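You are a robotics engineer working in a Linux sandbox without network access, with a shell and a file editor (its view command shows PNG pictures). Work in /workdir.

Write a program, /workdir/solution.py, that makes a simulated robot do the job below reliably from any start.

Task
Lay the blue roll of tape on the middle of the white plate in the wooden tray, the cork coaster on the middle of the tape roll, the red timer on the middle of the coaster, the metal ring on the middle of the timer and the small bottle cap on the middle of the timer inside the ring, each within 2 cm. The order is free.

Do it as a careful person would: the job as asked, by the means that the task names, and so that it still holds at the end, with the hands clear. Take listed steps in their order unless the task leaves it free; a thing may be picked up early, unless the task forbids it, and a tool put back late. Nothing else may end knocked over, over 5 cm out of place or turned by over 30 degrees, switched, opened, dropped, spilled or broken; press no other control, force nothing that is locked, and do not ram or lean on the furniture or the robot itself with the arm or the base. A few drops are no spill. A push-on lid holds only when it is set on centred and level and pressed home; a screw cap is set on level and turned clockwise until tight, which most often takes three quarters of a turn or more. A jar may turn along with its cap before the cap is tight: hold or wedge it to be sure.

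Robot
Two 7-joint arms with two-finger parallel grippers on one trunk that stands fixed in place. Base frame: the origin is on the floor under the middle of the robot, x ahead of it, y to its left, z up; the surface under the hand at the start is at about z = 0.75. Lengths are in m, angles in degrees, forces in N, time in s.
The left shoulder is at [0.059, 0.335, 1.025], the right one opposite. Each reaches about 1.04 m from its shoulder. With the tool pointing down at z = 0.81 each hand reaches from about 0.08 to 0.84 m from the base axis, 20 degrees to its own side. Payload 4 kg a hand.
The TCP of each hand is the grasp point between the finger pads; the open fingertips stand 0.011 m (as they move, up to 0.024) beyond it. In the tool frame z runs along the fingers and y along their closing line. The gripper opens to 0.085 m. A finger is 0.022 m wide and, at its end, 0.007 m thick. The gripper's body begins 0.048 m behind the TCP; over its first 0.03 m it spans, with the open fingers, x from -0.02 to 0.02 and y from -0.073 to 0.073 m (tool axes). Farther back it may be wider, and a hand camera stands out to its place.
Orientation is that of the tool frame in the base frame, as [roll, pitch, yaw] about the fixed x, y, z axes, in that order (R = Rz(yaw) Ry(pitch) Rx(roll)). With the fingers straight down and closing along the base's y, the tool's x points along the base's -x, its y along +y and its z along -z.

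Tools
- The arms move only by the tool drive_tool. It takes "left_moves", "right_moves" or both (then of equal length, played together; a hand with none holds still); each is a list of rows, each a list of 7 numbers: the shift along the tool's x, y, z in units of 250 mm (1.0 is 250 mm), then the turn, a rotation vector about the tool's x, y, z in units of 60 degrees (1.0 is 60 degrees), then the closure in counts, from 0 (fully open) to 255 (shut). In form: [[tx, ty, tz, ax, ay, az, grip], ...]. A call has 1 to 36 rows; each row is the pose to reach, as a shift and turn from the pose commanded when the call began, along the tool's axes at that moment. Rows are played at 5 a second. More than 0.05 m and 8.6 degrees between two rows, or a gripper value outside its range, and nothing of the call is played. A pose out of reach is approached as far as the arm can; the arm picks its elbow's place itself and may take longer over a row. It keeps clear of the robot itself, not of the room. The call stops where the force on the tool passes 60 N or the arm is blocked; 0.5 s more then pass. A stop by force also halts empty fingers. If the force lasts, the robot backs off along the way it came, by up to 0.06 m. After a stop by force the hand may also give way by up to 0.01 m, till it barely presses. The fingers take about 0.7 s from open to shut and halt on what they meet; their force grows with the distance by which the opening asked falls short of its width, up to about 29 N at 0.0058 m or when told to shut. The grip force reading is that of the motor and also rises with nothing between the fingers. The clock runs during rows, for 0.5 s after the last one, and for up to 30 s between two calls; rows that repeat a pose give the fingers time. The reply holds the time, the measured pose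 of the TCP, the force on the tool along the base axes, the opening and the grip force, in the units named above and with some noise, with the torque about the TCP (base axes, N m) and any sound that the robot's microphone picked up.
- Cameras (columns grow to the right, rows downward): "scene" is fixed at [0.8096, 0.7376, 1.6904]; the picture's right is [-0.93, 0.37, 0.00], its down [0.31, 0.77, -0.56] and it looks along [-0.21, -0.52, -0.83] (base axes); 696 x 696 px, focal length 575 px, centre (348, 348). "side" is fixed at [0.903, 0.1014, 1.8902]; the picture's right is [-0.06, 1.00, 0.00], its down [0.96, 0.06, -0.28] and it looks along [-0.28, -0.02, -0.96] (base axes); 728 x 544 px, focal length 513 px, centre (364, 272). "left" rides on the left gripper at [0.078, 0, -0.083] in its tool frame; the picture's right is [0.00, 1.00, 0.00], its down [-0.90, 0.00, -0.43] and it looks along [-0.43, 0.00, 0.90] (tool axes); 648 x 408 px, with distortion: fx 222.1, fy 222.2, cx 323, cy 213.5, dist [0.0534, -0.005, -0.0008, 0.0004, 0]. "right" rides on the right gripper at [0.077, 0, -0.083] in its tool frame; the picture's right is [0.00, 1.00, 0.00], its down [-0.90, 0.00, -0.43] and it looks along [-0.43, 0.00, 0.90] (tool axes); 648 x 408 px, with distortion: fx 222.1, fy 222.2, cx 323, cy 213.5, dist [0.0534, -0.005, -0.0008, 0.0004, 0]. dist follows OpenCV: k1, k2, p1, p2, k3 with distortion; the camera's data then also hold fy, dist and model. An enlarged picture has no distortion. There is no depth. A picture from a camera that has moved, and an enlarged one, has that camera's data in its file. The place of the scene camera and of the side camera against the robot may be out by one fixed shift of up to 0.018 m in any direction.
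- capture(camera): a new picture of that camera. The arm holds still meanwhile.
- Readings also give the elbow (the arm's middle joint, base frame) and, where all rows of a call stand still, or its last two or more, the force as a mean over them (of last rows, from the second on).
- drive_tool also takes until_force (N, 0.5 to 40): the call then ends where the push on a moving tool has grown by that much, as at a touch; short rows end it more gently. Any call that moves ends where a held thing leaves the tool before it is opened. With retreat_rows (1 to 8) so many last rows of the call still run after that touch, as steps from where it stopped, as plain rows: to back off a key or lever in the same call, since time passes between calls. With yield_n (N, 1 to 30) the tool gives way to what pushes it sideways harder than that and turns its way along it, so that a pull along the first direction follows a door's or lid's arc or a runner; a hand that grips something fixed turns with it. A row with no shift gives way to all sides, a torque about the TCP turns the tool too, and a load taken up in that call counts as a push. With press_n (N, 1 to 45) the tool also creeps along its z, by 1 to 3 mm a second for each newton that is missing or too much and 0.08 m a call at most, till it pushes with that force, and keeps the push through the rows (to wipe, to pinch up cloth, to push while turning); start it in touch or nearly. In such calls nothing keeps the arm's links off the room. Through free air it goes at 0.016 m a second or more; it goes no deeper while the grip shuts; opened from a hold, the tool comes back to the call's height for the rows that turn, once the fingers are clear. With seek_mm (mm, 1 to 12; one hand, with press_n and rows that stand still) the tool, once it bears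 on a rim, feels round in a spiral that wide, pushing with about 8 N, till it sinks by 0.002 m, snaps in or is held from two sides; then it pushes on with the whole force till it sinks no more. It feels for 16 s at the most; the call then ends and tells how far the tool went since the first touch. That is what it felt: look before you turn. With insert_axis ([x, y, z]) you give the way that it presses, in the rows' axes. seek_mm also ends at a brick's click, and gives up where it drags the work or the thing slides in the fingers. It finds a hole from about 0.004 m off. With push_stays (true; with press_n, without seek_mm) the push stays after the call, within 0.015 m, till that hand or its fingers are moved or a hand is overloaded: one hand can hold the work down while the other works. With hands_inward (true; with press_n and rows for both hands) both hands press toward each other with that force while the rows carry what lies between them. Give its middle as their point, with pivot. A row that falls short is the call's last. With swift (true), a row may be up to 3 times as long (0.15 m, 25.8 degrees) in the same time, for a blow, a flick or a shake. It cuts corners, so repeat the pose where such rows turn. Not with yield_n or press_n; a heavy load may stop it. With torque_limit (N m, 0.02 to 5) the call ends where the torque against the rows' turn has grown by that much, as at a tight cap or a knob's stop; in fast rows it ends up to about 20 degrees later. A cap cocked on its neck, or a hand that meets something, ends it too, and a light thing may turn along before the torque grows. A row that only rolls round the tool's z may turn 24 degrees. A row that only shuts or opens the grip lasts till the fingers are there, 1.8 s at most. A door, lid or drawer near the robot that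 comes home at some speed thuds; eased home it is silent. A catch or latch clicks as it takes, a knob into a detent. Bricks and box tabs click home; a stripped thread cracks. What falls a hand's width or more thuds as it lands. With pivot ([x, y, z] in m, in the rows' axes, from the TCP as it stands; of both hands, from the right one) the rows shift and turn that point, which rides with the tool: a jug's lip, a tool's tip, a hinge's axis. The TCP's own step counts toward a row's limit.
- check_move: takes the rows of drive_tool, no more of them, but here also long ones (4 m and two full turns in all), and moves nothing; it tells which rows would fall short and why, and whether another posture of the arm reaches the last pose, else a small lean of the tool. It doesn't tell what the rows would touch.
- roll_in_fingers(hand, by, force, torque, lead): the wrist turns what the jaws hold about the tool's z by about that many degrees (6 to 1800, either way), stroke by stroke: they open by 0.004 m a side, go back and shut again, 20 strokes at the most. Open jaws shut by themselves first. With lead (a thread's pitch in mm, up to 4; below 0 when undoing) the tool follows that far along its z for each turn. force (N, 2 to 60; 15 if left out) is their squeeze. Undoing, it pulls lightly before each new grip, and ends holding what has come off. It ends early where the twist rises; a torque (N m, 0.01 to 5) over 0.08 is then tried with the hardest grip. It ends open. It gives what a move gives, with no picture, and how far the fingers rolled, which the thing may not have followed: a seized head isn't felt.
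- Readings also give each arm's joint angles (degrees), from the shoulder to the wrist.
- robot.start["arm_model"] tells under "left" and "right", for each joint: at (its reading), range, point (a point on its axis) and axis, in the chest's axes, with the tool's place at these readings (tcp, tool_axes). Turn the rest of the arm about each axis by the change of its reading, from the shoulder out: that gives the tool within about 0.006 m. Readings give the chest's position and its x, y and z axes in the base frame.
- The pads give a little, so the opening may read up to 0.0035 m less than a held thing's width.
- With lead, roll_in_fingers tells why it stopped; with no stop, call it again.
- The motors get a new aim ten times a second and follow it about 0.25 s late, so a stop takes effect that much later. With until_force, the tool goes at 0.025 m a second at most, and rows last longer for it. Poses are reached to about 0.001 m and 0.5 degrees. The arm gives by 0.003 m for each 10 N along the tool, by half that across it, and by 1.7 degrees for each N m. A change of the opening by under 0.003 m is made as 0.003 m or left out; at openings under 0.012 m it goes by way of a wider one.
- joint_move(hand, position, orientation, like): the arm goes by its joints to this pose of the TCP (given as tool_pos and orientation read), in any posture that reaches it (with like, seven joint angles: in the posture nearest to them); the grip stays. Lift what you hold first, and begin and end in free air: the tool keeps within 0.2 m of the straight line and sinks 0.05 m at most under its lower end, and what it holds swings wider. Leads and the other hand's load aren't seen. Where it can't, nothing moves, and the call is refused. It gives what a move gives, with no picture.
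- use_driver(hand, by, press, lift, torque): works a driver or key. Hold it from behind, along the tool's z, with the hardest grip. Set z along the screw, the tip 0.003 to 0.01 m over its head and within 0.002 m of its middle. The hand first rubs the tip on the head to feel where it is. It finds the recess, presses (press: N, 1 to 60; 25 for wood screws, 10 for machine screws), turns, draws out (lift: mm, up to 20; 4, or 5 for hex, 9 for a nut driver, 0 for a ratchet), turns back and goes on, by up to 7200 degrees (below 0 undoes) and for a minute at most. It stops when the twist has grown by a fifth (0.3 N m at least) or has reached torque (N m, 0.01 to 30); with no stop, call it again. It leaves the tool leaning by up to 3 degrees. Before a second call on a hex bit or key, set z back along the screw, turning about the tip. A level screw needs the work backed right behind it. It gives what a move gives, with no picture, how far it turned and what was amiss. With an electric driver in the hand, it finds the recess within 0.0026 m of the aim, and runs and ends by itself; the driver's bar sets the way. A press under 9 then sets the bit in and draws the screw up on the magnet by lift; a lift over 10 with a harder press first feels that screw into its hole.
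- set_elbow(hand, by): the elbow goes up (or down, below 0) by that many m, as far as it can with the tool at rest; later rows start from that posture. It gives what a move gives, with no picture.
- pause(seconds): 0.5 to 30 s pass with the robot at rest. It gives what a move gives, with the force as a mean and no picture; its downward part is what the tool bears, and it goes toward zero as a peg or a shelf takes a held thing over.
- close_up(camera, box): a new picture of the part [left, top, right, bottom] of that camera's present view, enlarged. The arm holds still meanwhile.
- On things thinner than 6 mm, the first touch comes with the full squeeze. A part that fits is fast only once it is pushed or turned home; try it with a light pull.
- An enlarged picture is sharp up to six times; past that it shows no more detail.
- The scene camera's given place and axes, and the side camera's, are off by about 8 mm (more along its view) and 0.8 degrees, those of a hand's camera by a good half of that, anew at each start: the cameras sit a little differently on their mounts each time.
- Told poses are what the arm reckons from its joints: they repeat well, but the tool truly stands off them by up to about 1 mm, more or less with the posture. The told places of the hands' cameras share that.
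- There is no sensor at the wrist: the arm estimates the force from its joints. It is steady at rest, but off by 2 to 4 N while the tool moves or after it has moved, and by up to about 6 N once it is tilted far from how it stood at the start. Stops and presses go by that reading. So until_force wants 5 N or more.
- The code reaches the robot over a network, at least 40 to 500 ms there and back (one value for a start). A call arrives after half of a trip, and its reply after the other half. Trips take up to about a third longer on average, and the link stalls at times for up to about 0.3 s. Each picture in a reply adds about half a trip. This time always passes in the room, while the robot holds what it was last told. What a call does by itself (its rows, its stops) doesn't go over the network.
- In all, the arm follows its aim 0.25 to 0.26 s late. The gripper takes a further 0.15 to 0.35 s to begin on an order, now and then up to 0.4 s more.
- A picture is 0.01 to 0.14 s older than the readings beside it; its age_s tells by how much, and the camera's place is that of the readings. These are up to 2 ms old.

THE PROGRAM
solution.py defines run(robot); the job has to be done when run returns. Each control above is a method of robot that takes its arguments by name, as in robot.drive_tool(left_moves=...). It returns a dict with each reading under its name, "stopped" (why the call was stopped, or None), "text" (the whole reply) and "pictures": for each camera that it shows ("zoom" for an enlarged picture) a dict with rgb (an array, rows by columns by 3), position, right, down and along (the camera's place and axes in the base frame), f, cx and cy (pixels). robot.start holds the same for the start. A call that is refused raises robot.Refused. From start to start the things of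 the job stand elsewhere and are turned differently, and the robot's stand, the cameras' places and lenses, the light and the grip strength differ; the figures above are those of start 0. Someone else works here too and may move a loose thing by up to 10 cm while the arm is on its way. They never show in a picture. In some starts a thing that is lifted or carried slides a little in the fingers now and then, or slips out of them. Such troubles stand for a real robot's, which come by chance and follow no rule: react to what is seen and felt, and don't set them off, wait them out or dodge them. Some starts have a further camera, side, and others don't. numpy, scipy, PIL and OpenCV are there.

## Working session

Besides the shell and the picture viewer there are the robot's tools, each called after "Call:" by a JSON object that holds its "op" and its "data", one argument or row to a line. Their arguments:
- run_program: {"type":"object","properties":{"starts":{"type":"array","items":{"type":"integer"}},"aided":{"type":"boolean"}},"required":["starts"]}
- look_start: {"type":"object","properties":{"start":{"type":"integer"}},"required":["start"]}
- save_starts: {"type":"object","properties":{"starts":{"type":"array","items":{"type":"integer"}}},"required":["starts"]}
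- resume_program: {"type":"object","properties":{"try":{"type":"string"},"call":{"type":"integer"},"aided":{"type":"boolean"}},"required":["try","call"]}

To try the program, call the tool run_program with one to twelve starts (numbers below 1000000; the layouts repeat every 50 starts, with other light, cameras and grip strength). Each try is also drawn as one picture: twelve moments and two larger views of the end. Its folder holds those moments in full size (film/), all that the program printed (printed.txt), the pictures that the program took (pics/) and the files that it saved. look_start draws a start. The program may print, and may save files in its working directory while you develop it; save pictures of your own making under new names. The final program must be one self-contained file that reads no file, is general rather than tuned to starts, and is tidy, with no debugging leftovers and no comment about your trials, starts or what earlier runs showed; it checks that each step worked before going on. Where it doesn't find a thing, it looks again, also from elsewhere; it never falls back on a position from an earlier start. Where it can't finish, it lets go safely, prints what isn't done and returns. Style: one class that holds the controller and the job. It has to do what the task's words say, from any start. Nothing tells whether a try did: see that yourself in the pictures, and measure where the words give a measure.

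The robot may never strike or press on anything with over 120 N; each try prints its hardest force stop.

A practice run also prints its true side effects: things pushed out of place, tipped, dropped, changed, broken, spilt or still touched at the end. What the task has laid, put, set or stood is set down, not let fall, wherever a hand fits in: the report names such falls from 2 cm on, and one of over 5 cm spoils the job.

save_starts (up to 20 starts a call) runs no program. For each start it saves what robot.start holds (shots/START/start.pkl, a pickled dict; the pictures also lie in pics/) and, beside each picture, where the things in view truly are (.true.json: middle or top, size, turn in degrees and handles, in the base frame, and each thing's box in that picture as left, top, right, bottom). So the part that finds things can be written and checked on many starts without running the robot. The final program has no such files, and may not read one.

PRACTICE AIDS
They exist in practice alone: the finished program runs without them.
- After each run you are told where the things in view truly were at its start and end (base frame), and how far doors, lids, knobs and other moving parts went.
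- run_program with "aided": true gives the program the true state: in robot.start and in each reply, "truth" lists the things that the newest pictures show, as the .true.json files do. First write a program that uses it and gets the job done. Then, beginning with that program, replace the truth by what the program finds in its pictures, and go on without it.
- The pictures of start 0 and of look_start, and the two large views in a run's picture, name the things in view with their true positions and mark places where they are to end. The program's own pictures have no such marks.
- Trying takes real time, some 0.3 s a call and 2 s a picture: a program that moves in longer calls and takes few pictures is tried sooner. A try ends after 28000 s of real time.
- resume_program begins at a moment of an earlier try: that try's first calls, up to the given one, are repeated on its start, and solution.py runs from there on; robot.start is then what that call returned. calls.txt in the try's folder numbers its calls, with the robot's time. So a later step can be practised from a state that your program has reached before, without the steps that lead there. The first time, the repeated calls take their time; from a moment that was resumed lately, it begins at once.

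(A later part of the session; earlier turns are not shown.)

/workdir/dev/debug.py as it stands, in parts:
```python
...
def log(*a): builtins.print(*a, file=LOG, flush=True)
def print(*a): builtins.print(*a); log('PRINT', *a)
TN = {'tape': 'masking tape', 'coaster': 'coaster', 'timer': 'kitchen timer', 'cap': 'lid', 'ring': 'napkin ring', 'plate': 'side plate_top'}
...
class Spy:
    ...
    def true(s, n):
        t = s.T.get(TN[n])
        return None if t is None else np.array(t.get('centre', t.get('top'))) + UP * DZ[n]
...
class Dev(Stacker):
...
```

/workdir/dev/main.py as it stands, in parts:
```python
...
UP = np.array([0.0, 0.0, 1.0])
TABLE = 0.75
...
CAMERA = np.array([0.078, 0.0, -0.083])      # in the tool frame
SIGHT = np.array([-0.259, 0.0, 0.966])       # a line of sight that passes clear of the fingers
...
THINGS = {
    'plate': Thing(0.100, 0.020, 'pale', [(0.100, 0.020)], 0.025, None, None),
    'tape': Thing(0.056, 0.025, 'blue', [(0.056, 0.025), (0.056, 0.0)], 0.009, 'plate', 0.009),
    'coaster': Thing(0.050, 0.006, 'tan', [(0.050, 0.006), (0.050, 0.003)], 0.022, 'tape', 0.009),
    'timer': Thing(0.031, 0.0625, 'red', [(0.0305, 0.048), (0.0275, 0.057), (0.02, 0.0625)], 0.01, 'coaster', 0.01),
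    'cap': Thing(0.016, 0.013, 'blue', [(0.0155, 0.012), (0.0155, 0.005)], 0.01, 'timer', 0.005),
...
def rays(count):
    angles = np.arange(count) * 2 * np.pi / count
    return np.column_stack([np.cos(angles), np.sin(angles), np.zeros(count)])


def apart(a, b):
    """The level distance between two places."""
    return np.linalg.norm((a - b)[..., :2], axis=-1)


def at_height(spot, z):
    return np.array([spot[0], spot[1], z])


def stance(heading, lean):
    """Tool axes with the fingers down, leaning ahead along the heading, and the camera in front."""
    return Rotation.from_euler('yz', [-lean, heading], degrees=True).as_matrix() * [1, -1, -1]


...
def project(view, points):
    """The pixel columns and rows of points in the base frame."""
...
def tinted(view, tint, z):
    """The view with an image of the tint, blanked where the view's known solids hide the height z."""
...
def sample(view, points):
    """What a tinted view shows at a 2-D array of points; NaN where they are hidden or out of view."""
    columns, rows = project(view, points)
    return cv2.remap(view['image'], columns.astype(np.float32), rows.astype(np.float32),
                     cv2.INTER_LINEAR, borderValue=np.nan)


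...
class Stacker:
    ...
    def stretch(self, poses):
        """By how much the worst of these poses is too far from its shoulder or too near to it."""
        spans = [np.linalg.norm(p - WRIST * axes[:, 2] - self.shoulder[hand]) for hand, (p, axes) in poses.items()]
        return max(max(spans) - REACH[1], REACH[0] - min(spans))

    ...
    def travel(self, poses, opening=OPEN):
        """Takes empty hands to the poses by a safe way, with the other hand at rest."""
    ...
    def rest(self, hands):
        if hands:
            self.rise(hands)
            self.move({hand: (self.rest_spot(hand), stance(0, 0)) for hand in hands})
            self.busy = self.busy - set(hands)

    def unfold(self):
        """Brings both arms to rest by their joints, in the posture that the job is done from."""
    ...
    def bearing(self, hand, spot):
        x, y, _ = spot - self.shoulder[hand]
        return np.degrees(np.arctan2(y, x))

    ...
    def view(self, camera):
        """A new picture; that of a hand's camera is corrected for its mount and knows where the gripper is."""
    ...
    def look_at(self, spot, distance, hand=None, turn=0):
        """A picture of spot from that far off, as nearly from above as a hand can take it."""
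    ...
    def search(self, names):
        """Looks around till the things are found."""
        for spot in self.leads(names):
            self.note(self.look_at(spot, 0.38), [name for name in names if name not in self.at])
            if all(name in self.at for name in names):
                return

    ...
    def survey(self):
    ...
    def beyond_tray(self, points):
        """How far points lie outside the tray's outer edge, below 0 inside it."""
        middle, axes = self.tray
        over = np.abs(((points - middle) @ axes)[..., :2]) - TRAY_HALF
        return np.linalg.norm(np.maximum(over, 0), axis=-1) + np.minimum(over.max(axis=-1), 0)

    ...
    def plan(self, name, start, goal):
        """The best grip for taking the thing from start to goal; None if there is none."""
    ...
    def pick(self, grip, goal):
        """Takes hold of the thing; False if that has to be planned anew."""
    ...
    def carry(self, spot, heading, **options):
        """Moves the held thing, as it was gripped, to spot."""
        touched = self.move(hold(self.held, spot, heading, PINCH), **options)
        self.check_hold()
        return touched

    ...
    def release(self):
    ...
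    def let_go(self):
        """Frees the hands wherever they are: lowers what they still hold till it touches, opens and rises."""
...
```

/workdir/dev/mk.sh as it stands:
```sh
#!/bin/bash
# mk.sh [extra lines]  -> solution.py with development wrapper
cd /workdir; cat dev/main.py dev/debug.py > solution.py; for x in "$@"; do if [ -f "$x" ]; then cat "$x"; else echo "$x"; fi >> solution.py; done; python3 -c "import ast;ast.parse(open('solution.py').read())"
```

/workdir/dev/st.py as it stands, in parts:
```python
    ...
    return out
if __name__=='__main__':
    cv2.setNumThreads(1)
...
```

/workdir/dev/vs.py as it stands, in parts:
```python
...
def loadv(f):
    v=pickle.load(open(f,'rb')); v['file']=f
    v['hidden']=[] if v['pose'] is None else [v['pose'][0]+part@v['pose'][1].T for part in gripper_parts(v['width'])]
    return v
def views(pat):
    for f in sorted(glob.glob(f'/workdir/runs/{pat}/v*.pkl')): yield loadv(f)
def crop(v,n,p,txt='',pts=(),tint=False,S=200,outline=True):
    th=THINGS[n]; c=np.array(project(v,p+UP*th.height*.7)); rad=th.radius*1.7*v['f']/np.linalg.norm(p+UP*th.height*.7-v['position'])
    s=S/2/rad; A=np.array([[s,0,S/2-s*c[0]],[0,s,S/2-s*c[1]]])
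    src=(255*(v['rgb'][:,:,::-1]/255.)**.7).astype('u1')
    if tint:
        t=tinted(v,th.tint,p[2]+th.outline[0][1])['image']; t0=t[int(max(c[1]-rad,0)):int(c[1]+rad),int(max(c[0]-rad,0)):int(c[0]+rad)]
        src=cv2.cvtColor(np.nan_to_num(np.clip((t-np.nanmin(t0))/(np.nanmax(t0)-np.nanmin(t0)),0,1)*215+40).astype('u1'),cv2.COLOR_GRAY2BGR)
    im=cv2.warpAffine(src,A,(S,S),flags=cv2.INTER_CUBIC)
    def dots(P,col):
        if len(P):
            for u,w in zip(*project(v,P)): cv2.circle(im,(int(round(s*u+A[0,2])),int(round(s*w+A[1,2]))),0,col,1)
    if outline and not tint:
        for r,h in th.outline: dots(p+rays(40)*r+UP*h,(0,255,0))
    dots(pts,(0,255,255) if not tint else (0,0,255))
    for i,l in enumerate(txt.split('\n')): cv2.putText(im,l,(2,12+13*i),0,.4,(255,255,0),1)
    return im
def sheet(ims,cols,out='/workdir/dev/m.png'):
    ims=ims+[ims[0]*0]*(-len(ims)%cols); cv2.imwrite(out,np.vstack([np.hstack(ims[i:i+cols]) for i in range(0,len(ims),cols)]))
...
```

View /workdir/dev/m.png

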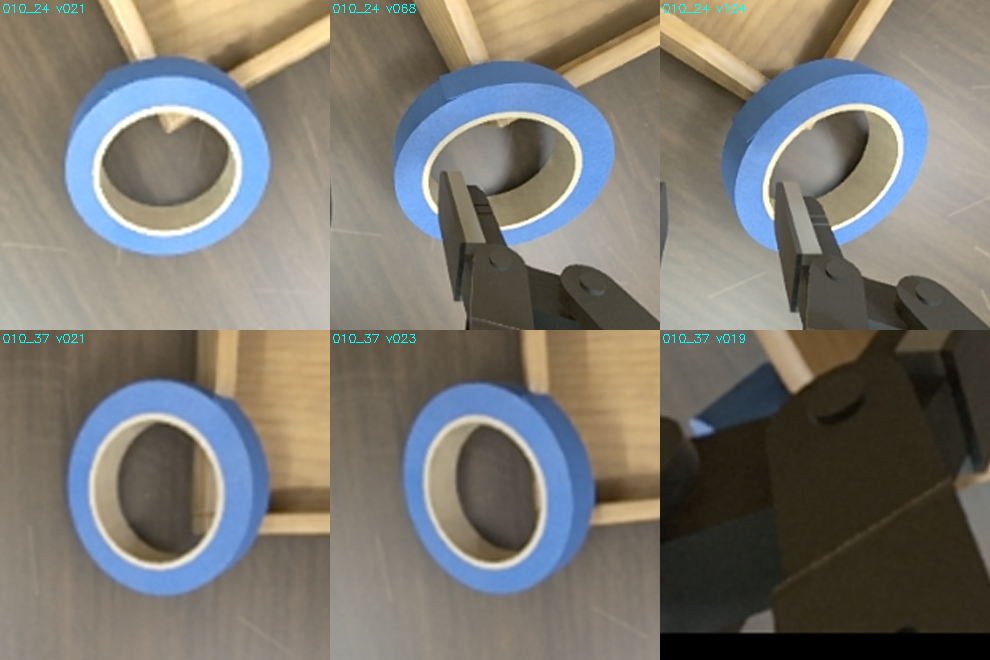

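```bash
cd /workdir/dev; cat > x_drop.py <<'E'

def run(robot):
    s = Dev(Spy(robot)); rng = np.random.default_rng(int(abs(robot.start['left_tool_pos'][0]) * 1e4))
    s.survey()
    for name in ['ring', 'cap', 'timer', 'tape']:
        try:
            goal = s.at['plate'] + UP * {'tape': .006, 'timer': .037}.get(name, .0995)
            for _ in range(4):
                if name not in s.at: s.search([name])
                grip = s.plan(name, s.at[name], goal)
                if grip is None or s.pick(grip, goal): break
            if not s.held: continue
            a = s.at[name]; line = np.linspace(a, goal, 400); d = s.beyond_tray(line)
            k = np.argmin(np.abs(d + .005 - rng.uniform(-.8, .8) * THINGS[name].radius))
            z = .834 + k / 400 * (.06 if name in ('cap', 'ring') else 0)
            s.carry(at_height(a, .834), grip.pick, step=.02)
            s.carry(at_height(line[k], z), grip.pick + (grip.place - grip.pick) * k / 400, step=.025)
            s.release(); del s.at[name]
            s.rest(s.busy); s.view('scene'); t = s.robot.true(name)
            log('DROP', name, 'at', line[k], 'wall', round(d[k], 3), '->', s.robot.T[TN[name]], 'wall', round(float(s.beyond_tray(t)), 3))
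            if t[2] < .7: continue
            for dist, turn in ((.38, 0), (.24, -45), (.24, 45)): s.look_at(t + .015 * UP, dist, None, turn)
            h = next(iter(s.busy))
            for turn, lean in ((-60, 50), (0, 50), (60, 50), (0, -15)):
                axes = stance(s.bearing(h, t) + turn, lean); p = t - axes @ (CAMERA + .26 * SIGHT)
                if s.stretch({h: (p, axes)}) < -.01: s.travel({h: (p, axes)}); s.view(h)
            s.rest(s.busy); s.unfold()
        except Exception: log(traceback.format_exc()); s.let_go()
E
./mk.sh dev/x_drop.py
```

```text
(no output)
```

Call:
{"op": "run_program", "data": {
  "starts": [2,3,4,5,7,10],
  "aided": true
}}

```text
start 2: the program ran to its end; ended at 425 s after 185 calls; force stops 0; side effects: water bottle/cap was dropped, not set down; masking tape was let fall 5 cm into its place; picture: runs/011_start2/film.png
truly, at the start (base frame, m): masking tape middle [0.537, 0.586, 0.762], turned 47.0 degrees; side plate top [0.73, 0.085, 0.765], turned -90.0 degrees; coaster middle [0.462, -0.176, 0.753], turned 111.0 degrees; kitchen timer middle [0.621, -0.504, 0.767], turned 113.0 degrees; coaster top [0.462, -0.176, 0.756], turned 111.0 degrees; napkin ring middle [0.474, 0.273, 0.764], turned -164.0 degrees; dial middle [0.621, -0.504, 0.798], turned to 0.0 degrees (shut 0.0, open 355.0); lid middle [0.77, 0.435, 0.756], turned -90.0 degrees; side plate middle [0.73, 0.085, 0.769], turned -90.0 degrees; wooden tray middle [0.73, 0.085, 0.781], turned -90.0 degrees
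truly, at the end (base frame, m): masking tape middle [0.656, 0.271, 0.801], turned 20.0 degrees; side plate top [0.73, 0.085, 0.765], turned -90.0 degrees; coaster middle [0.462, -0.176, 0.753], turned 111.0 degrees; kitchen timer middle [0.677, -0.188, 0.781], turned -180.0 degrees; coaster top [0.462, -0.176, 0.756], turned 111.0 degrees; napkin ring middle [0.506, 0.242, 0.764], turned -44.0 degrees; dial middle [0.677, -0.218, 0.781], turned to 0.3 degrees (shut 0.0, open 355.0); lid middle [0.762, 0.254, 0.765], turned 92.0 degrees
truly, parts that move: dial turns from 0 (shut) to 355 (open) degrees: 0 at the start, 0 to 0.3 on the way, 0.3 at the end; box end flap turns from 0 (shut) to 90 (open) degrees: 0 at the start, 0 to 0 on the way, 0 at the end; tuck tab turns from 0 (shut) to 80 (open) degrees: 3.1 at the start, 3.1 to 3.1 on the way, 3.1 at the end

start 3: the program ran to its end; ended at 346 s after 157 calls; force stops 0; side effects: napkin ring was dropped, not set down; water bottle/cap was dropped, not set down; picture: runs/011_start3/film.png
truly, at the start (base frame, m): masking tape middle [0.454, 0.255, 0.762], turned -97.0 degrees; side plate top [0.73, -0.097, 0.765], turned -90.0 degrees; coaster middle [0.437, -0.329, 0.753], turned -8.0 degrees; kitchen timer middle [0.619, -0.474, 0.767], turned -168.0 degrees; coaster top [0.437, -0.329, 0.756], turned -8.0 degrees; napkin ring middle [0.427, -0.037, 0.764], turned -2.0 degrees; dial middle [0.619, -0.474, 0.798], turned to 0.0 degrees (shut 0.0, open 355.0); lid middle [0.77, 0.253, 0.756], turned -90.0 degrees; side plate middle [0.73, -0.097, 0.769], turned -90.0 degrees; wooden tray middle [0.73, -0.097, 0.781], turned -90.0 degrees
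truly, at the end (base frame, m): masking tape middle [0.43, 0.193, 0.762], turned -97.0 degrees; side plate top [0.73, -0.097, 0.765], turned -90.0 degrees; coaster middle [0.437, -0.329, 0.753], turned -8.0 degrees; kitchen timer middle [0.661, -0.364, 0.781], turned 179.0 degrees; coaster top [0.437, -0.329, 0.756], turned -8.0 degrees; napkin ring middle [0.496, -0.086, 0.764], turned 177.0 degrees; dial middle [0.66, -0.394, 0.781], turned to 0.2 degrees (shut 0.0, open 355.0); lid middle [0.762, 0.103, 0.765], turned -144.0 degrees
truly, parts that move: dial turns from 0 (shut) to 355 (open) degrees: 0 at the start, 0 to 0.3 on the way, 0.2 at the end; box end flap turns from 0 (shut) to 90 (open) degrees: 0 at the start, 0 to 0 on the way, 0 at the end

start 4: the program ran to its end; ended at 456 s after 195 calls; force stops 0; side effects: water bottle/cap was dropped, not set down; napkin ring was dropped, not set down; masking tape was dropped, not set down; timer was dropped, not set down; masking tape was let fall 5 cm into its place; kitchen timer was let fall 5 cm into its place; picture: runs/011_start4/film.png
truly, at the start (base frame, m): masking tape middle [0.537, 0.323, 0.762], turned 114.0 degrees; side plate top [0.731, 0.0, 0.765], turned -90.0 degrees; coaster middle [0.473, -0.293, 0.753], turned 71.0 degrees; kitchen timer middle [0.513, -0.426, 0.767], turned -87.0 degrees; coaster top [0.473, -0.293, 0.756], turned 71.0 degrees; napkin ring middle [0.423, 0.151, 0.764], turned -35.0 degrees; dial middle [0.513, -0.426, 0.798], turned to 0.0 degrees (shut 0.0, open 355.0); lid middle [0.771, 0.35, 0.756], turned -90.0 degrees; side plate middle [0.731, 0.0, 0.769], turned -90.0 degrees; wooden tray middle [0.731, 0.0, 0.781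], turned -90.0 degrees
truly, at the end (base frame, m): masking tape middle [0.591, 0.242, 0.792], turned 103.0 degrees; side plate top [0.731, 0.0, 0.765], turned -90.0 degrees; coaster middle [0.473, -0.293, 0.753], turned 71.0 degrees; kitchen timer middle [0.648, -0.145, 0.79], turned -2.0 degrees; coaster top [0.473, -0.293, 0.756], turned 71.0 degrees; napkin ring middle [0.554, 0.049, 0.773], turned -95.0 degrees; dial middle [0.649, -0.115, 0.79], turned to 0.0 degrees (shut 0.0, open 355.0); lid middle [0.758, 0.293, 0.756], turned 101.0 degrees
truly, parts that move: dial turns from 0 (shut) to 355 (open) degrees: 0 at the start, 0 to 0.1 on the way, 0 at the end; box end flap turns from 0 (shut) to 90 (open) degrees: 0 at the start, 0 to 0 on the way, 0 at the end; tuck tab turns from 0 (shut) to 80 (open) degrees: 3.1 at the start, 3.1 to 3.1 on the way, 3.1 at the end

start 5: the program ran to its end; ended at 422 s after 191 calls; force stops 0; side effects: timer was dropped, not set down; masking tape was dropped, not set down; masking tape was let fall 5 cm into its place; kitchen timer was let fall 6 cm into its place; picture: runs/011_start5/film.png
truly, at the start (base frame, m): masking tape middle [0.362, 0.332, 0.762], turned 99.0 degrees; side plate top [0.68, -0.047, 0.765], turned -90.0 degrees; coaster middle [0.399, 0.023, 0.753], turned -136.0 degrees; kitchen timer middle [0.386, -0.266, 0.767], turned -94.0 degrees; coaster top [0.399, 0.023, 0.756], turned -136.0 degrees; napkin ring middle [0.534, 0.365, 0.764], turned -46.0 degrees; dial middle [0.386, -0.266, 0.798], turned to 0.0 degrees (shut 0.0, open 355.0); lid middle [0.72, 0.303, 0.756], turned -90.0 degrees; side plate middle [0.68, -0.047, 0.769], turned -90.0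 degrees; wooden tray middle [0.68, -0.047, 0.781], turned -90.0 degrees; marker pen middle [0.767, -0.453, 0.759], turned -110.0 degrees
truly, at the end (base frame, m): masking tape middle [0.527, 0.174, 0.794], turned 71.0 degrees; side plate top [0.68, -0.047, 0.765], turned -90.0 degrees; coaster middle [0.399, 0.023, 0.753], turned -136.0 degrees; kitchen timer middle [0.44, -0.2, 0.781], turned -92.0 degrees; coaster top [0.399, 0.023, 0.756], turned -136.0 degrees; napkin ring middle [0.611, 0.177, 0.82], turned -54.0 degrees; dial middle [0.409, -0.199, 0.781], turned to 0.1 degrees (shut 0.0, open 355.0); lid middle [0.705, 0.173, 0.818], turned -100.0 degrees
truly, parts that move: dial turns from 0 (shut) to 355 (open) degrees: 0 at the start, 0 to 0.1 on the way, 0.1 at the end; box end flap turns from 0 (shut) to 90 (open) degrees: 0 at the start, 0 to 0 on the way, 0 at the end

start 7: the program ran to its end; ended at 445 s after 195 calls; force stops 0; side effects: napkin ring was dropped, not set down; water bottle/cap was dropped, not set down; masking tape was let fall 5 cm into its place; picture: runs/011_start7/film.png
truly, at the start (base frame, m): masking tape middle [0.508, 0.341, 0.762], turned 109.0 degrees; side plate top [0.726, -0.05, 0.765], turned -90.0 degrees; coaster middle [0.464, -0.151, 0.753], turned -38.0 degrees; kitchen timer middle [0.533, -0.546, 0.767], turned -40.0 degrees; coaster top [0.464, -0.151, 0.756], turned -38.0 degrees; napkin ring middle [0.451, 0.174, 0.764], turned -145.0 degrees; dial middle [0.533, -0.546, 0.798], turned to 0.0 degrees (shut 0.0, open 355.0); lid middle [0.766, 0.3, 0.756], turned -90.0 degrees; side plate middle [0.726, -0.05, 0.769], turned -90.0 degrees; wooden tray middle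 [0.726, -0.05, 0.781], turned -90.0 degrees
truly, at the end (base frame, m): masking tape middle [0.585, 0.201, 0.791], turned 89.0 degrees; side plate top [0.726, -0.05, 0.765], turned -90.0 degrees; coaster middle [0.464, -0.151, 0.753], turned -38.0 degrees; kitchen timer middle [0.646, -0.187, 0.79], turned 4.0 degrees; coaster top [0.464, -0.151, 0.756], turned -38.0 degrees; napkin ring middle [0.519, 0.106, 0.764], turned -114.0 degrees; dial middle [0.644, -0.157, 0.79], turned to 1.0 degrees (shut 0.0, open 355.0); lid middle [0.75, 0.135, 0.765], turned 100.0 degrees
truly, parts that move: dial turns from 0 (shut) to 355 (open) degrees: 0 at the start, 0 to 2.3 on the way, 1 at the end; box end flap turns from 0 (shut) to 90 (open) degrees: 0 at the start, 0 to 0 on the way, 0 at the end

start 10: the program ran to its end; ended at 251 s after 113 calls; force stops 0; side effects: none; picture: runs/011_start10/film.png
truly, at the start (base frame, m): masking tape middle [0.711, 0.476, 0.762], turned -105.0 degrees; side plate top [0.68, -0.076, 0.765], turned -90.0 degrees; coaster middle [0.353, -0.255, 0.753], turned -161.0 degrees; kitchen timer middle [0.459, -0.408, 0.767], turned -143.0 degrees; coaster top [0.353, -0.255, 0.756], turned -161.0 degrees; napkin ring middle [0.363, 0.108, 0.764], turned 64.0 degrees; dial middle [0.459, -0.408, 0.798], turned to 0.0 degrees (shut 0.0, open 355.0); lid middle [0.72, 0.274, 0.756], turned -90.0 degrees; side plate middle [0.68, -0.076, 0.769], turned -90.0 degrees; wooden tray middle [0.68, -0.076, 0.781], turned -90.0 degrees
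truly, at the end (base frame, m): masking tape middle [0.711, 0.389, 0.762], turned -115.0 degrees; side plate top [0.68, -0.076, 0.765], turned -90.0 degrees; coaster middle [0.353, -0.255, 0.753], turned -161.0 degrees; kitchen timer middle [0.459, -0.409, 0.767], turned -146.0 degrees; coaster top [0.353, -0.255, 0.756], turned -161.0 degrees; napkin ring middle [0.419, 0.076, 0.764], turned 80.0 degrees; dial middle [0.459, -0.409, 0.798], turned to 0.0 degrees (shut 0.0, open 355.0); lid middle [0.705, 0.147, 0.818], turned -96.0 degrees; box end flap middle [1.004, 0.345, 0.792], turned to 0.0 degrees (shut 0.0, open 90.0); slotted cardboard box middle [1.001, 0.254, 0.791], turned -92.0 degrees; 36-napkin pack wrapper middle [0.971, 0.533, 0.76]; paper napkin middle [0.98, 0.533, 0.768], its own corners [[0.905, 0.458, 0.768], [1.055, 0.458, 0.768], [1.055, 0.608, 0.768], [0.905, 0.608, 0.768]], 100% lying open; paper napkin middle [0.981, 0.533, 0.769], its own corners [[0.905, 0.459, 0.768], [1.055, 0.457, 0.768], [1.056, 0.607, 0.768], [0.906, 0.609, 0.769]], 100% lying open; paper napkin middle [0.98, 0.532, 0.766], its own corners [[0.905, 0.458, 0.765], [1.054, 0.457, 0.765], [1.055, 0.607, 0.765], [0.905, 0.608, 0.765]], 100% lying open; paper napkin middle [0.98, 0.532, 0.762], its own corners [[0.906, 0.457, 0.761], [1.056, 0.458, 0.761], [1.055, 0.608, 0.761], [0.905, 0.607, 0.761]], 100% lying open; paper napkin middle [0.98, 0.533, 0.761], its own corners [[0.905, 0.458, 0.76], [1.055, 0.458, 0.761], [1.054, 0.608, 0.761], [0.904, 0.608, 0.761]], 100% lying open
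truly, parts that move: dial turns from 0 (shut) to 355 (open) degrees: 0 at the start, 0 to 0 on the way, 0 at the end; box end flap turns from 0 (shut) to 90 (open) degrees: 0 at the start, 0 to 0 on the way, 0 at the end
```

```bash
cd /workdir; grep -h "DROP" runs/011_start*/log.txt | sed -e "s/'size.*'yaw'/yaw/" -e "s/'box.*}//" -e "s/'name': '[a-z ]*', //" | cut -c1-170; grep -h -A12 Traceback runs/011_start*/log.txt | grep -v "^  " | cut -c1-150 | sort | uniq -c; cd dev; python3 - <<'E'
from vs import *
import re
ims=[]
for r in sorted(glob.glob('/workdir/runs/011_start*')):
    vs=list(views(r.split('/')[-1]))
    for n in ('ring','cap','timer','tape'):
        sel=[v for v in vs if v['pose'] is not None and n not in v['at'] and v['T'][n] is not None and v['who'].endswith(('run/look_at','run')) and 'survey' not in v['who']]
        print(r[-8:],n,len(sel),[v['id'] for v in sel][:8],sel and sel[0]['tilt'][n])
E
```

```text
DROP cap at [0.7065 0.1471 0.7894] wall -0.012 -> {'centre': [0.705, 0.147, 0.818], yaw: -96.0, 'tilt': 0, 'foot_top_z': [0.812, 0.825]} wall -0.013
DROP ring at [0.5554 0.2117 0.7848] wall 0.013 -> {'centre': [0.506, 0.242, 0.764], yaw: -44.0, 'tilt': 180, 'foot_top_z': [0.75, 0.778]} wall 0.062
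DROP cap at [0.7549 0.3027 0.7908] wall -0.014 -> {'centre': [0.762, 0.254, 0.765], yaw: 92.0, 'tilt': 180, 'foot_top_z': [0.759, 0.772]} wall -0.063
DROP timer at [ 0.6856 -0.1495  0.7778] wall 0.005 -> {'centre': [0.677, -0.188, 0.781], yaw: -180.0, 'tilt': 90, 'foot_top_z': [0.743, 0.819]} wall 0.044
DROP tape at [0.6563 0.2736 0.7593] wall -0.042 -> {'centre': [0.656, 0.271, 0.801], yaw: 20.0, 'tilt': 35, 'foot_top_z': [0.745, 0.857]} wall -0.044
DROP ring at [ 0.5728 -0.0662  0.8022] wall 0.002 -> {'centre': [0.496, -0.086, 0.764], yaw: 177.0, 'tilt': 180, 'foot_top_z': [0.75, 0.778]} wall 0.079
DROP cap at [0.754  0.1106 0.7941] wall -0.017 -> {'centre': [0.762, 0.103, 0.765], yaw: -144.0, 'tilt': 180, 'foot_top_z': [0.759, 0.772]} wall -0.024
DROP timer at [ 0.6618 -0.3288  0.7678] wall -0.006 -> {'centre': [0.661, -0.364, 0.781], yaw: 179.0, 'tilt': 90, 'foot_top_z': [0.74, 0.822]} wall 0.03
DROP ring at [0.5764 0.0427 0.8006] wall -0.004 -> {'centre': [0.554, 0.049, 0.773], yaw: -95.0, 'tilt': 90, 'foot_top_z': [0.745, 0.801]} wall 0.018
DROP cap at [0.7576 0.2319 0.787 ] wall -0.003 -> {'centre': [0.758, 0.293, 0.756], yaw: 101.0, 'tilt': 180, 'foot_top_z': [0.75, 0.763]} wall 0.058
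DROP timer at [ 0.623  -0.2116  0.7731] wall -0.016 -> {'centre': [0.648, -0.145, 0.79], yaw: -2.0, 'tilt': 90, 'foot_top_z': [0.75, 0.83]} wall -0.072
DROP tape at [0.6015 0.2168 0.755 ] wall -0.015 -> {'centre': [0.591, 0.242, 0.792], yaw: 103.0, 'tilt': 37, 'foot_top_z': [0.741, 0.844]} wall 0.01
DROP ring at [0.6015 0.1748 0.8   ] wall -0.004 -> {'centre': [0.592, 0.178, 0.82], yaw: -58.0, 'tilt': 18, 'foot_top_z': [0.797, 0.843]} wall -0.0
DROP cap at [0.7056 0.1729 0.7902] wall -0.007 -> {'centre': [0.705, 0.173, 0.818], yaw: -100.0, 'tilt': 0, 'foot_top_z': [0.812, 0.825]} wall -0.007
DROP timer at [ 0.5235 -0.2009  0.7669] wall 0.003 -> {'centre': [0.44, -0.2, 0.781], yaw: -92.0, 'tilt': 90, 'foot_top_z': [0.744, 0.819]} wall 0.087
DROP tape at [0.5214 0.1417 0.7575] wall -0.001 -> {'centre': [0.527, 0.174, 0.794], yaw: 71.0, 'tilt': 38, 'foot_top_z': [0.74, 0.848]} wall -0.003
DROP ring at [0.5599 0.0857 0.793 ] wall 0.008 -> {'centre': [0.519, 0.106, 0.764], yaw: -114.0, 'tilt': 180, 'foot_top_z': [0.75, 0.778]} wall 0.048
DROP cap at [0.7506 0.1645 0.7921] wall -0.014 -> {'centre': [0.75, 0.135, 0.765], yaw: 100.0, 'tilt': 180, 'foot_top_z': [0.759, 0.772]} wall -0.044
DROP timer at [ 0.6407 -0.2661  0.7758] wall -0.017 -> {'centre': [0.646, -0.187, 0.79], yaw: 4.0, 'tilt': 90, 'foot_top_z': [0.756, 0.825]} wall -0.073
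DROP tape at [0.5955 0.1847 0.756 ] wall 0.009 -> {'centre': [0.585, 0.201, 0.791], yaw: 89.0, 'tilt': 34, 'foot_top_z': [0.74, 0.843]} wall 0.025
      4 
      3 --
      1 <run_path>.Setback: a pose was out of reach
      1 <run_path>.Setback: stopped in row 7 (left hand): the held thing left the tool; the commanded pose is now the measured one
      1 <run_path>.Setback: stopped in row 8 (right hand): the held thing left the tool; the commanded pose is now the measured one
      1 <run_path>.Setback: stopped in row 9 (left hand): the held thing left the tool; the commanded pose is now the measured one
      1 PICK cap {'left': 0} 30 -5 -34 [0.7226 0.2761 0.75  ] [ 0.6793 -0.0764  0.8585]
      1 PICK cap {'left': 0} 30 -7 -33 [0.7696 0.2522 0.75  ] [ 0.7301 -0.0971  0.8585]
      1 PICK tape {'left': -1} 15 12 -49 [0.7122 0.4785 0.75  ] [ 0.6793 -0.0764  0.765 ]
      4 Traceback (most recent call last):
_start10 ring 6 [21, 22, 23, 24, 25, 26] 0
_start10 cap 6 [21, 22, 23, 24, 25, 26] 0
_start10 timer 0 [] []
_start10 tape 0 [] []
1_start2 ring 22 [18, 19, 20, 21, 22, 23, 27, 28] 180
1_start2 cap 16 [27, 28, 29, 30, 31, 32, 36, 37] 180
1_start2 timer 10 [36, 37, 38, 39, 40, 44, 45, 46] 90
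1_start2 tape 5 [44, 45, 46, 47, 48] 35
1_start3 ring 16 [19, 20, 21, 22, 23, 27, 28, 29] 180
1_start3 cap 11 [27, 28, 29, 30, 31, 32, 36, 37] 180
1_start3 timer 5 [36, 37, 38, 39, 40] 90
1_start3 tape 0 [] []
1_start4 ring 22 [20, 21, 22, 23, 24, 28, 29, 30] 90
1_start4 cap 17 [28, 29, 30, 31, 32, 33, 37, 38] 180
1_start4 timer 11 [37, 38, 39, 40, 41, 45, 46, 47] 90
1_start4 tape 6 [45, 46, 47, 48, 49, 50] 37
1_start5 ring 23 [18, 19, 20, 21, 22, 26, 27, 28] 18
1_start5 cap 18 [26, 27, 28, 29, 30, 31, 37, 38] 0
1_start5 timer 12 [37, 38, 39, 40, 41, 42, 46, 47] 90
1_start5 tape 6 [46, 47, 48, 49, 50, 51] 38
1_start7 ring 23 [20, 21, 22, 23, 24, 25, 29, 30] 180
1_start7 cap 17 [29, 30, 31, 32, 33, 34, 38, 39] 180
1_start7 timer 11 [38, 39, 40, 41, 42, 46, 47, 48] 90
1_start7 tape 6 [46, 47, 48, 49, 50, 51] 34
```

```bash
cd /workdir/dev; python3 - <<'E'
from vs import *
ims=[]
DZ={'tape':.0125,'timer':.017,'cap':.0065,'ring':.014}
def row(r,n,ks):
    for k in ks:
        v=loadv(f'../runs/011_start{r}/v{k:03d}.pkl')
        ims.append(crop(v,n,v['T'][n]+UP*(DZ[n]-THINGS[n].height*.7),f'{r} {k}',S=210,outline=False) if n!='cap' else crop(v,'ring',v['T'][n]-UP*.012,f'{r} {k}',S=210,outline=False))
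row(4,'ring',(19,20,21,22,23,24)); row(5,'ring',(18,19,20)); row(5,'cap',(26,27)); row(4,'cap',(29,)); row(4,'timer',(36,37,38,39,40,41)); row(2,'timer',(36,37,38)); row(5,'timer',(38,39,41))
sheet(ims,6)
E
```

```text
(no output)
```

View /workdir/dev/m.png

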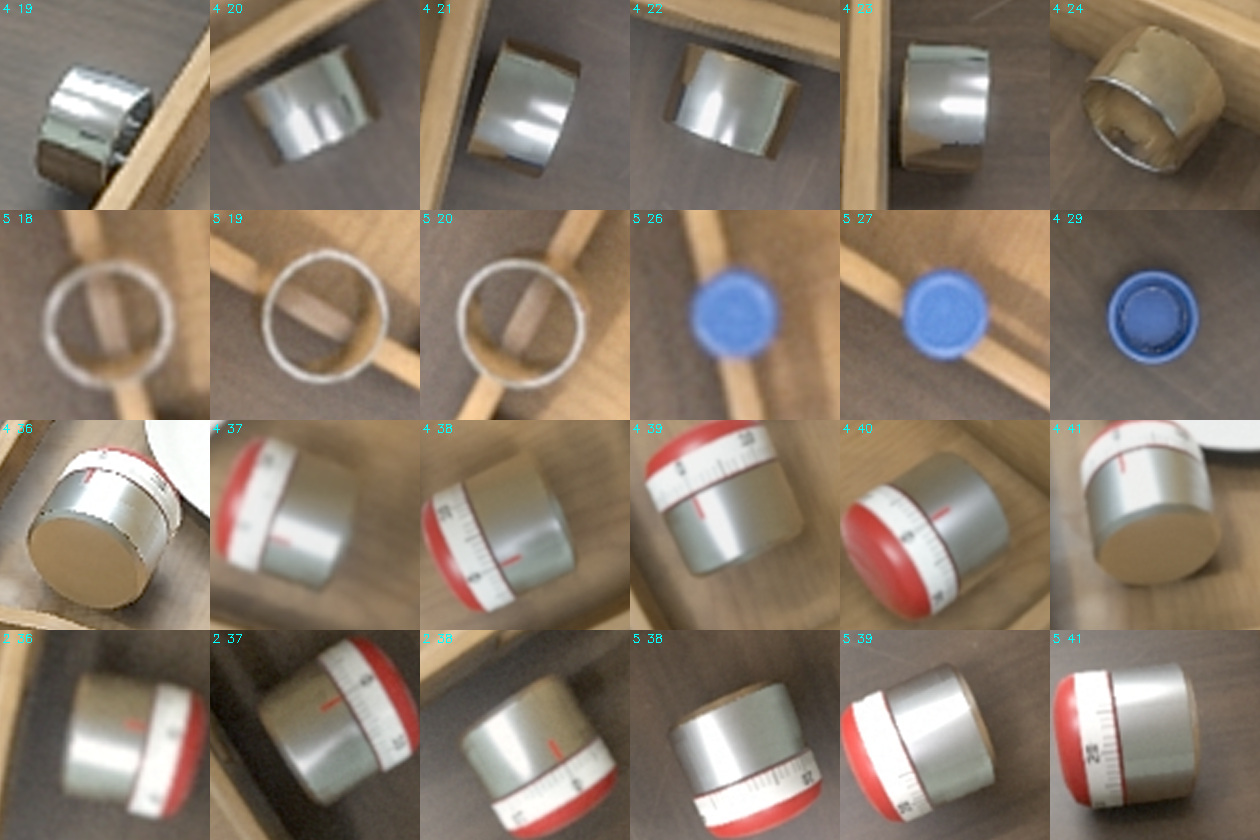

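```bash
cd /workdir/dev; cat > fall.py <<'E'
from vs import *
import time
# edges: circles (radius, height over the middle, 1 if on the outer wall, the way the end there faces); core: a circle inside the tinted part
Form = namedtuple('Form', 'edges core')
FORMS = {
 'tape': Form([(0.056, -0.0125, 1, -1), (0.056, 0.0125, 1, 1), (0.04, -0.0125, 0, -1), (0.04, 0.0125, 0, 1)], (0.05, 0)),
 'timer': Form([(0.03, -0.031, 1, -1), (0.031, 0.017, 1, 1), (0.031, 0.003, 1, 0)], (0.018, 0.026)),
 'cap': Form([(0.016, -0.0065, 1, -1), (0.016, 0.0065, 1, 1)], (0.009, 0)),
 'ring': Form([(0.0225, -0.014, 1, -1), (0.0225, 0.014, 1, 1)], None),
}
EPS=0.03
def unit(v): return v / np.linalg.norm(v, axis=-1, keepdims=True)

def edge_field(view, blur):
    shade = cv2.GaussianBlur(np.log(view['rgb'].astype(np.float32) + 12), (0, 0), 0.7)
    slope = cv2.Sobel(shade, -1, 1, 0, scale=1 / 8) + 1j * cv2.Sobel(shade, -1, 0, 1, scale=1 / 8)
    field = (slope ** 2).sum(axis=2)
    field /= cv2.dilate(np.abs(field), np.ones((5, 5))) + EPS ** 2
    return cv2.GaussianBlur(np.dstack([field.real, field.imag]).astype(np.float32), (0, 0), blur) * np.hypot(1, blur)

def likeness(view, field, form, centres, axes):
    sight = unit(view['position'] - centres)
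    side = unit(np.cross(axes, sight))
    frames = np.stack([np.cross(side, axes), side, axes], axis=1).astype('f4')
    toward = np.einsum('nij,nj->ni', frames, sight)
    ways = rays(16)
    points = [r * ways + h * UP for r, h, _, _ in form.edges]
    steps = [r * np.cross(UP, ways) * np.pi / 8 for r, *_ in form.edges]
    shown = [np.maximum(wall * toward[:, :1] * ways[:, 0], end * toward[:, 2:]) > 0 for _, _, wall, end in form.edges]
    (r, low, *_), (_, high, *_) = form.edges[:2]
    points.append([(0, s * r, low + k * (high - low)) for s in (-1, 1) for k in (.17, .5, .83)])
    steps.append([(high - low) / 3 * UP] * 6); shown.append(np.ones((len(centres), 6), bool))
    points, steps, shown = np.vstack(points), np.vstack(steps), np.hstack(shown)
    P = centres[:, None] + points @ frames
    u, v = project(view, P); u2, v2 = project(view, P + .1 * steps @ frames)
    d = (u2 - u) + 1j * (v2 - v); w = np.abs(d) * shown
    E = cv2.remap(field, u.astype('f4'), v.astype('f4'), cv2.INTER_LINEAR, borderValue=(np.nan, np.nan))
    agree = -((E[..., 0] + 1j * E[..., 1]) * np.exp(-2j * np.angle(d))).real
    score = np.nansum(agree * w, axis=1) / np.maximum((w * np.isfinite(agree)).sum(axis=1), 0.7 * w.sum(axis=1))
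    if form.core:
        r, h = form.core
        core = np.nan_to_num(np.clip(sample(view, centres[:, None] + (r * rays(8) + h * UP) @ frames), 0, 1)).mean(axis=1)
    else: core = score * 0 + 1
    return score, core

def seek(views, name, near, span, N=60000):
    rng = np.random.default_rng(0); form = FORMS[name]
    views = [tinted(v, THINGS[name].tint, TABLE) for v in views]
    centres = near + rng.uniform(-1, 1, (N, 3)) * span; axes = unit(rng.normal(size=(N, 3)))
    for k, noise in enumerate(np.geomspace(0.008, 0.0006, 12)):
        blur = max(noise / 0.003, .5)
        fields = [np.where(np.isnan(v['image'])[..., None], np.nan, edge_field(v, blur)).astype('f4') for v in views]
        sc = []
        for i in range(0, len(centres), 5000):
            e, c = np.mean([likeness(v, f, form, centres[i:i + 5000], axes[i:i + 5000]) for v, f in zip(views, fields)], axis=0)
            sc.append((e + .2) * np.minimum(c * 2, 1) - .2)
        sc = np.concatenate(sc)
        best = np.argsort(-sc)[:int(1000 * .65 ** k) + 5]
        out = sc[best[0]], centres[best[0]], axes[best[0]]
        pick = np.resize(best, max(len(best) * 8, 500)); jitter = rng.normal(size=(2, len(pick), 3)) * noise * .6; jitter[:, :len(best)] = 0
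        centres, axes = centres[pick] + jitter[0], unit(axes[pick] + jitter[1] / THINGS[name].radius)
    return out

DZ={'tape':.0125,'timer':.017,'cap':.0065,'ring':.014}
def cases(pat='011_start*'):
    for r in sorted(glob.glob('/workdir/runs/'+pat)):
        vs=list(views(r.split('/')[-1])); names=[l.split()[1] for l in open(r+'/log.txt') if l.startswith('DROP')]
        starts=[i for i,v in enumerate(vs) if v['camera']=='scene' and v['who'].endswith('run')]
        for n,i in zip(names,starts):
            sel=[]
            for v in vs[i+1:]:
                if not v['who'].endswith(('run/look_at','run')) or v['pose'] is None: break
                sel.append(v)
            yield r[-2:].strip('t'),n,sel
def draw(v,n,c,a,txt,S=160):
    s=unit(np.cross(a,[.3,.5,.8])); t=np.cross(a,s); pts=np.vstack([c+h*a+r*(rays(24)[:,:1]*s+rays(24)[:,1:2]*t) for r,h,_,_ in FORMS[n].edges])
    m='ring' if n=='cap' else n
    return crop(v,m,c-UP*THINGS[m].height*.7,txt,pts=pts,S=S,outline=False)
if __name__=='__main__':
    ims=[]; rng=np.random.default_rng(1)
    for r,n,sel in cases():
        T=sel[0]['T'][n]+UP*DZ[n]; use=[sel[1]]+sel[3:][:1]+sel[4:][-1:]
        t0=time.time(); sc,c,a=seek(use,n,at_height(T+rng.uniform(-.06,.06,3),.81),np.array([.15,.15,.06]))
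        cc=c-a*.014 if n=='timer' else c
        print(r,n,len(use),'sc %.2f'%sc,'err',(cc-T)*1e3,'tilt %.0f'%np.degrees(np.arccos(a[2])),sel[0]['tilt'][n],'%.1fs'%(time.time()-t0),flush=True)
        ims+=[draw(v,n,c,a,f'{r} {sc:.2f}') for v in use[:2]]
    sheet(ims,8)
E
python3 fall.py
```

```text
10 cap 3 sc 0.60 err [1.5 0.9 0.5] tilt 178 0 1.8s
2 ring 3 sc 0.44 err [-0.1 -0.7 -0.6] tilt 179 180 1.7s
2 cap 3 sc 0.53 err [ 0.7 -0.8 -3.9] tilt 167 180 1.8s
2 timer 3 sc 0.41 err [-1.1 -1.5  0.2] tilt 93 90 2.4s
2 tape 3 sc 0.59 err [-0.5  0.3  0.9] tilt 145 35 3.0s
3 ring 3 sc 0.47 err [ 0.7 -2.3 -2.1] tilt 175 180 1.5s
3 cap 3 sc 0.47 err [ 0.8  1.1 -1. ] tilt 52 180 1.6s
3 timer 3 sc 0.42 err [ 1.1 -0.3  1.1] tilt 93 90 2.2s
4 ring 3 sc 0.41 err [ 1.5 -1.4 -4.2] tilt 94 90 1.5s
4 cap 3 sc 0.56 err [0.5 1.  1. ] tilt 175 180 1.6s
4 timer 3 sc 0.47 err [-0.7  1.9  1.5] tilt 92 90 2.3s
4 tape 3 sc 0.54 err [0.6 2.  1.7] tilt 36 37 2.8s
5 ring 3 sc 0.44 err [ 0.2 -0.3  0.1] tilt 19 18 1.4s
5 cap 3 sc 0.70 err [ 0.5 -0.4 -0.2] tilt 4 0 1.5s
5 timer 3 sc 0.46 err [-2.3 -0.5  1.8] tilt 93 90 2.1s
5 tape 3 sc 0.60 err [-0.5 -0.2  1. ] tilt 143 38 3.0s
7 ring 3 sc 0.41 err [ 1.6 -4.4 -9.9] tilt 158 180 1.5s
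7 cap 3 sc 0.49 err [ 1.5 -0.5 -2.8] tilt 173 180 1.6s
7 timer 3 sc 0.43 err [-0.6  2.2 -0.4] tilt 92 90 2.2s
7 tape 3 sc 0.52 err [0.3 0.5 0.7] tilt 33 34 3.0s
```

```bash
cd /workdir/dev; cat > f2.py <<'E'
import fall; from fall import *
import sys
rng=np.random.default_rng(1)
for r,n,sel in cases():
    T=sel[0]['T'][n]+UP*DZ[n]; use=[sel[1]]+sel[3:][:1]+sel[4:][-1:]
    sc,c,a=seek(use,n,T+rng.uniform(-.005,.005,3),np.array([.015,.015,.02]),N=20000)
    cc=c-a*.014 if n=='timer' else c
    out=[]
    for m in ('ring','cap','timer','tape'):
        t=sel[0]['T'][m]
        if m==n or t is None: continue
        s2,c2,a2=seek(use,m,at_height(T,.81),np.array([.15,.15,.06]),N=40000)
        out.append('%s %.2f%s'%(m,s2,'*' if apart(c2,t)<.025 else ''))
    print(r,n,'sc %.2f'%sc,'err',(cc-T)*1e3,'tilt %.0f'%np.degrees(np.arccos(a[2])),sel[0]['tilt'][n],'|',*out,flush=True)
E
python3 f2.py
```

```text
10 cap sc 0.60 err [1.2 1.  0.6] tilt 179 0 | ring 0.39 timer 0.19 tape 0.17
2 ring sc 0.43 err [-0.1 -0.1  0.3] tilt 0 180 | cap 0.12 timer -0.17 tape -0.05
2 cap sc 0.53 err [ 0.3 -0.9 -4.2] tilt 173 180 | ring 0.34 timer 0.01 tape 0.21
2 timer sc 0.41 err [-0.8 -2.4  0.2] tilt 91 90 | ring 0.34 cap -0.12 tape -0.14
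2 tape sc 0.59 err [-0.5  0.1  0.5] tilt 35 35 | ring 0.37* cap 0.56* timer -0.17
3 ring sc 0.47 err [ 1.  -1.8 -1.6] tilt 175 180 | cap 0.08 timer -0.12 tape -0.01
3 cap sc 0.44 err [ 2.   4.6 -5.7] tilt 31 180 | ring 0.33 timer 0.18 tape 0.03
3 timer sc 0.42 err [ 0.9 -0.5  1.3] tilt 94 90 | ring 0.35 cap 0.08 tape -0.04
4 ring sc 0.46 err [ 1.4  1.7 -1.4] tilt 93 90 | cap 0.18 timer -0.11 tape 0.06
4 cap sc 0.56 err [0.4 0.8 1.2] tilt 5 180 | ring 0.30 timer 0.04 tape 0.05
4 timer sc 0.47 err [-0.5  2.4  1.6] tilt 91 90 | ring 0.31 cap 0.06 tape -0.10
4 tape sc 0.54 err [0.2 1.9 1.6] tilt 144 37 | ring 0.32 cap 0.34 timer -0.06
5 ring sc 0.44 err [ 0.1 -0.1  0.4] tilt 160 18 | cap 0.73* timer -0.04 tape 0.06
5 cap sc 0.70 err [ 0.  -0.3 -0.2] tilt 176 0 | ring 0.41* timer 0.24 tape 0.12
5 timer sc 0.46 err [-2.3 -0.7  1.4] tilt 93 90 | ring 0.31 cap -0.07 tape -0.12
5 tape sc 0.60 err [-0.5  0.   0.8] tilt 37 38 | ring 0.48* cap 0.41 timer 0.01
7 ring sc 0.41 err [ 1.5 -3.8 -9.1] tilt 159 180 | cap 0.28 timer -0.12 tape 0.15
7 cap sc 0.49 err [ 1.8 -0.4 -3.3] tilt 174 180 | ring 0.35 timer 0.11 tape 0.03
7 timer sc 0.43 err [-0.7  2.3 -0.1] tilt 92 90 | ring 0.35 cap 0.02 tape -0.10
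7 tape sc 0.52 err [0.3 0.4 1. ] tilt 33 34 | ring 0.43* cap 0.34 timer -0.08
```

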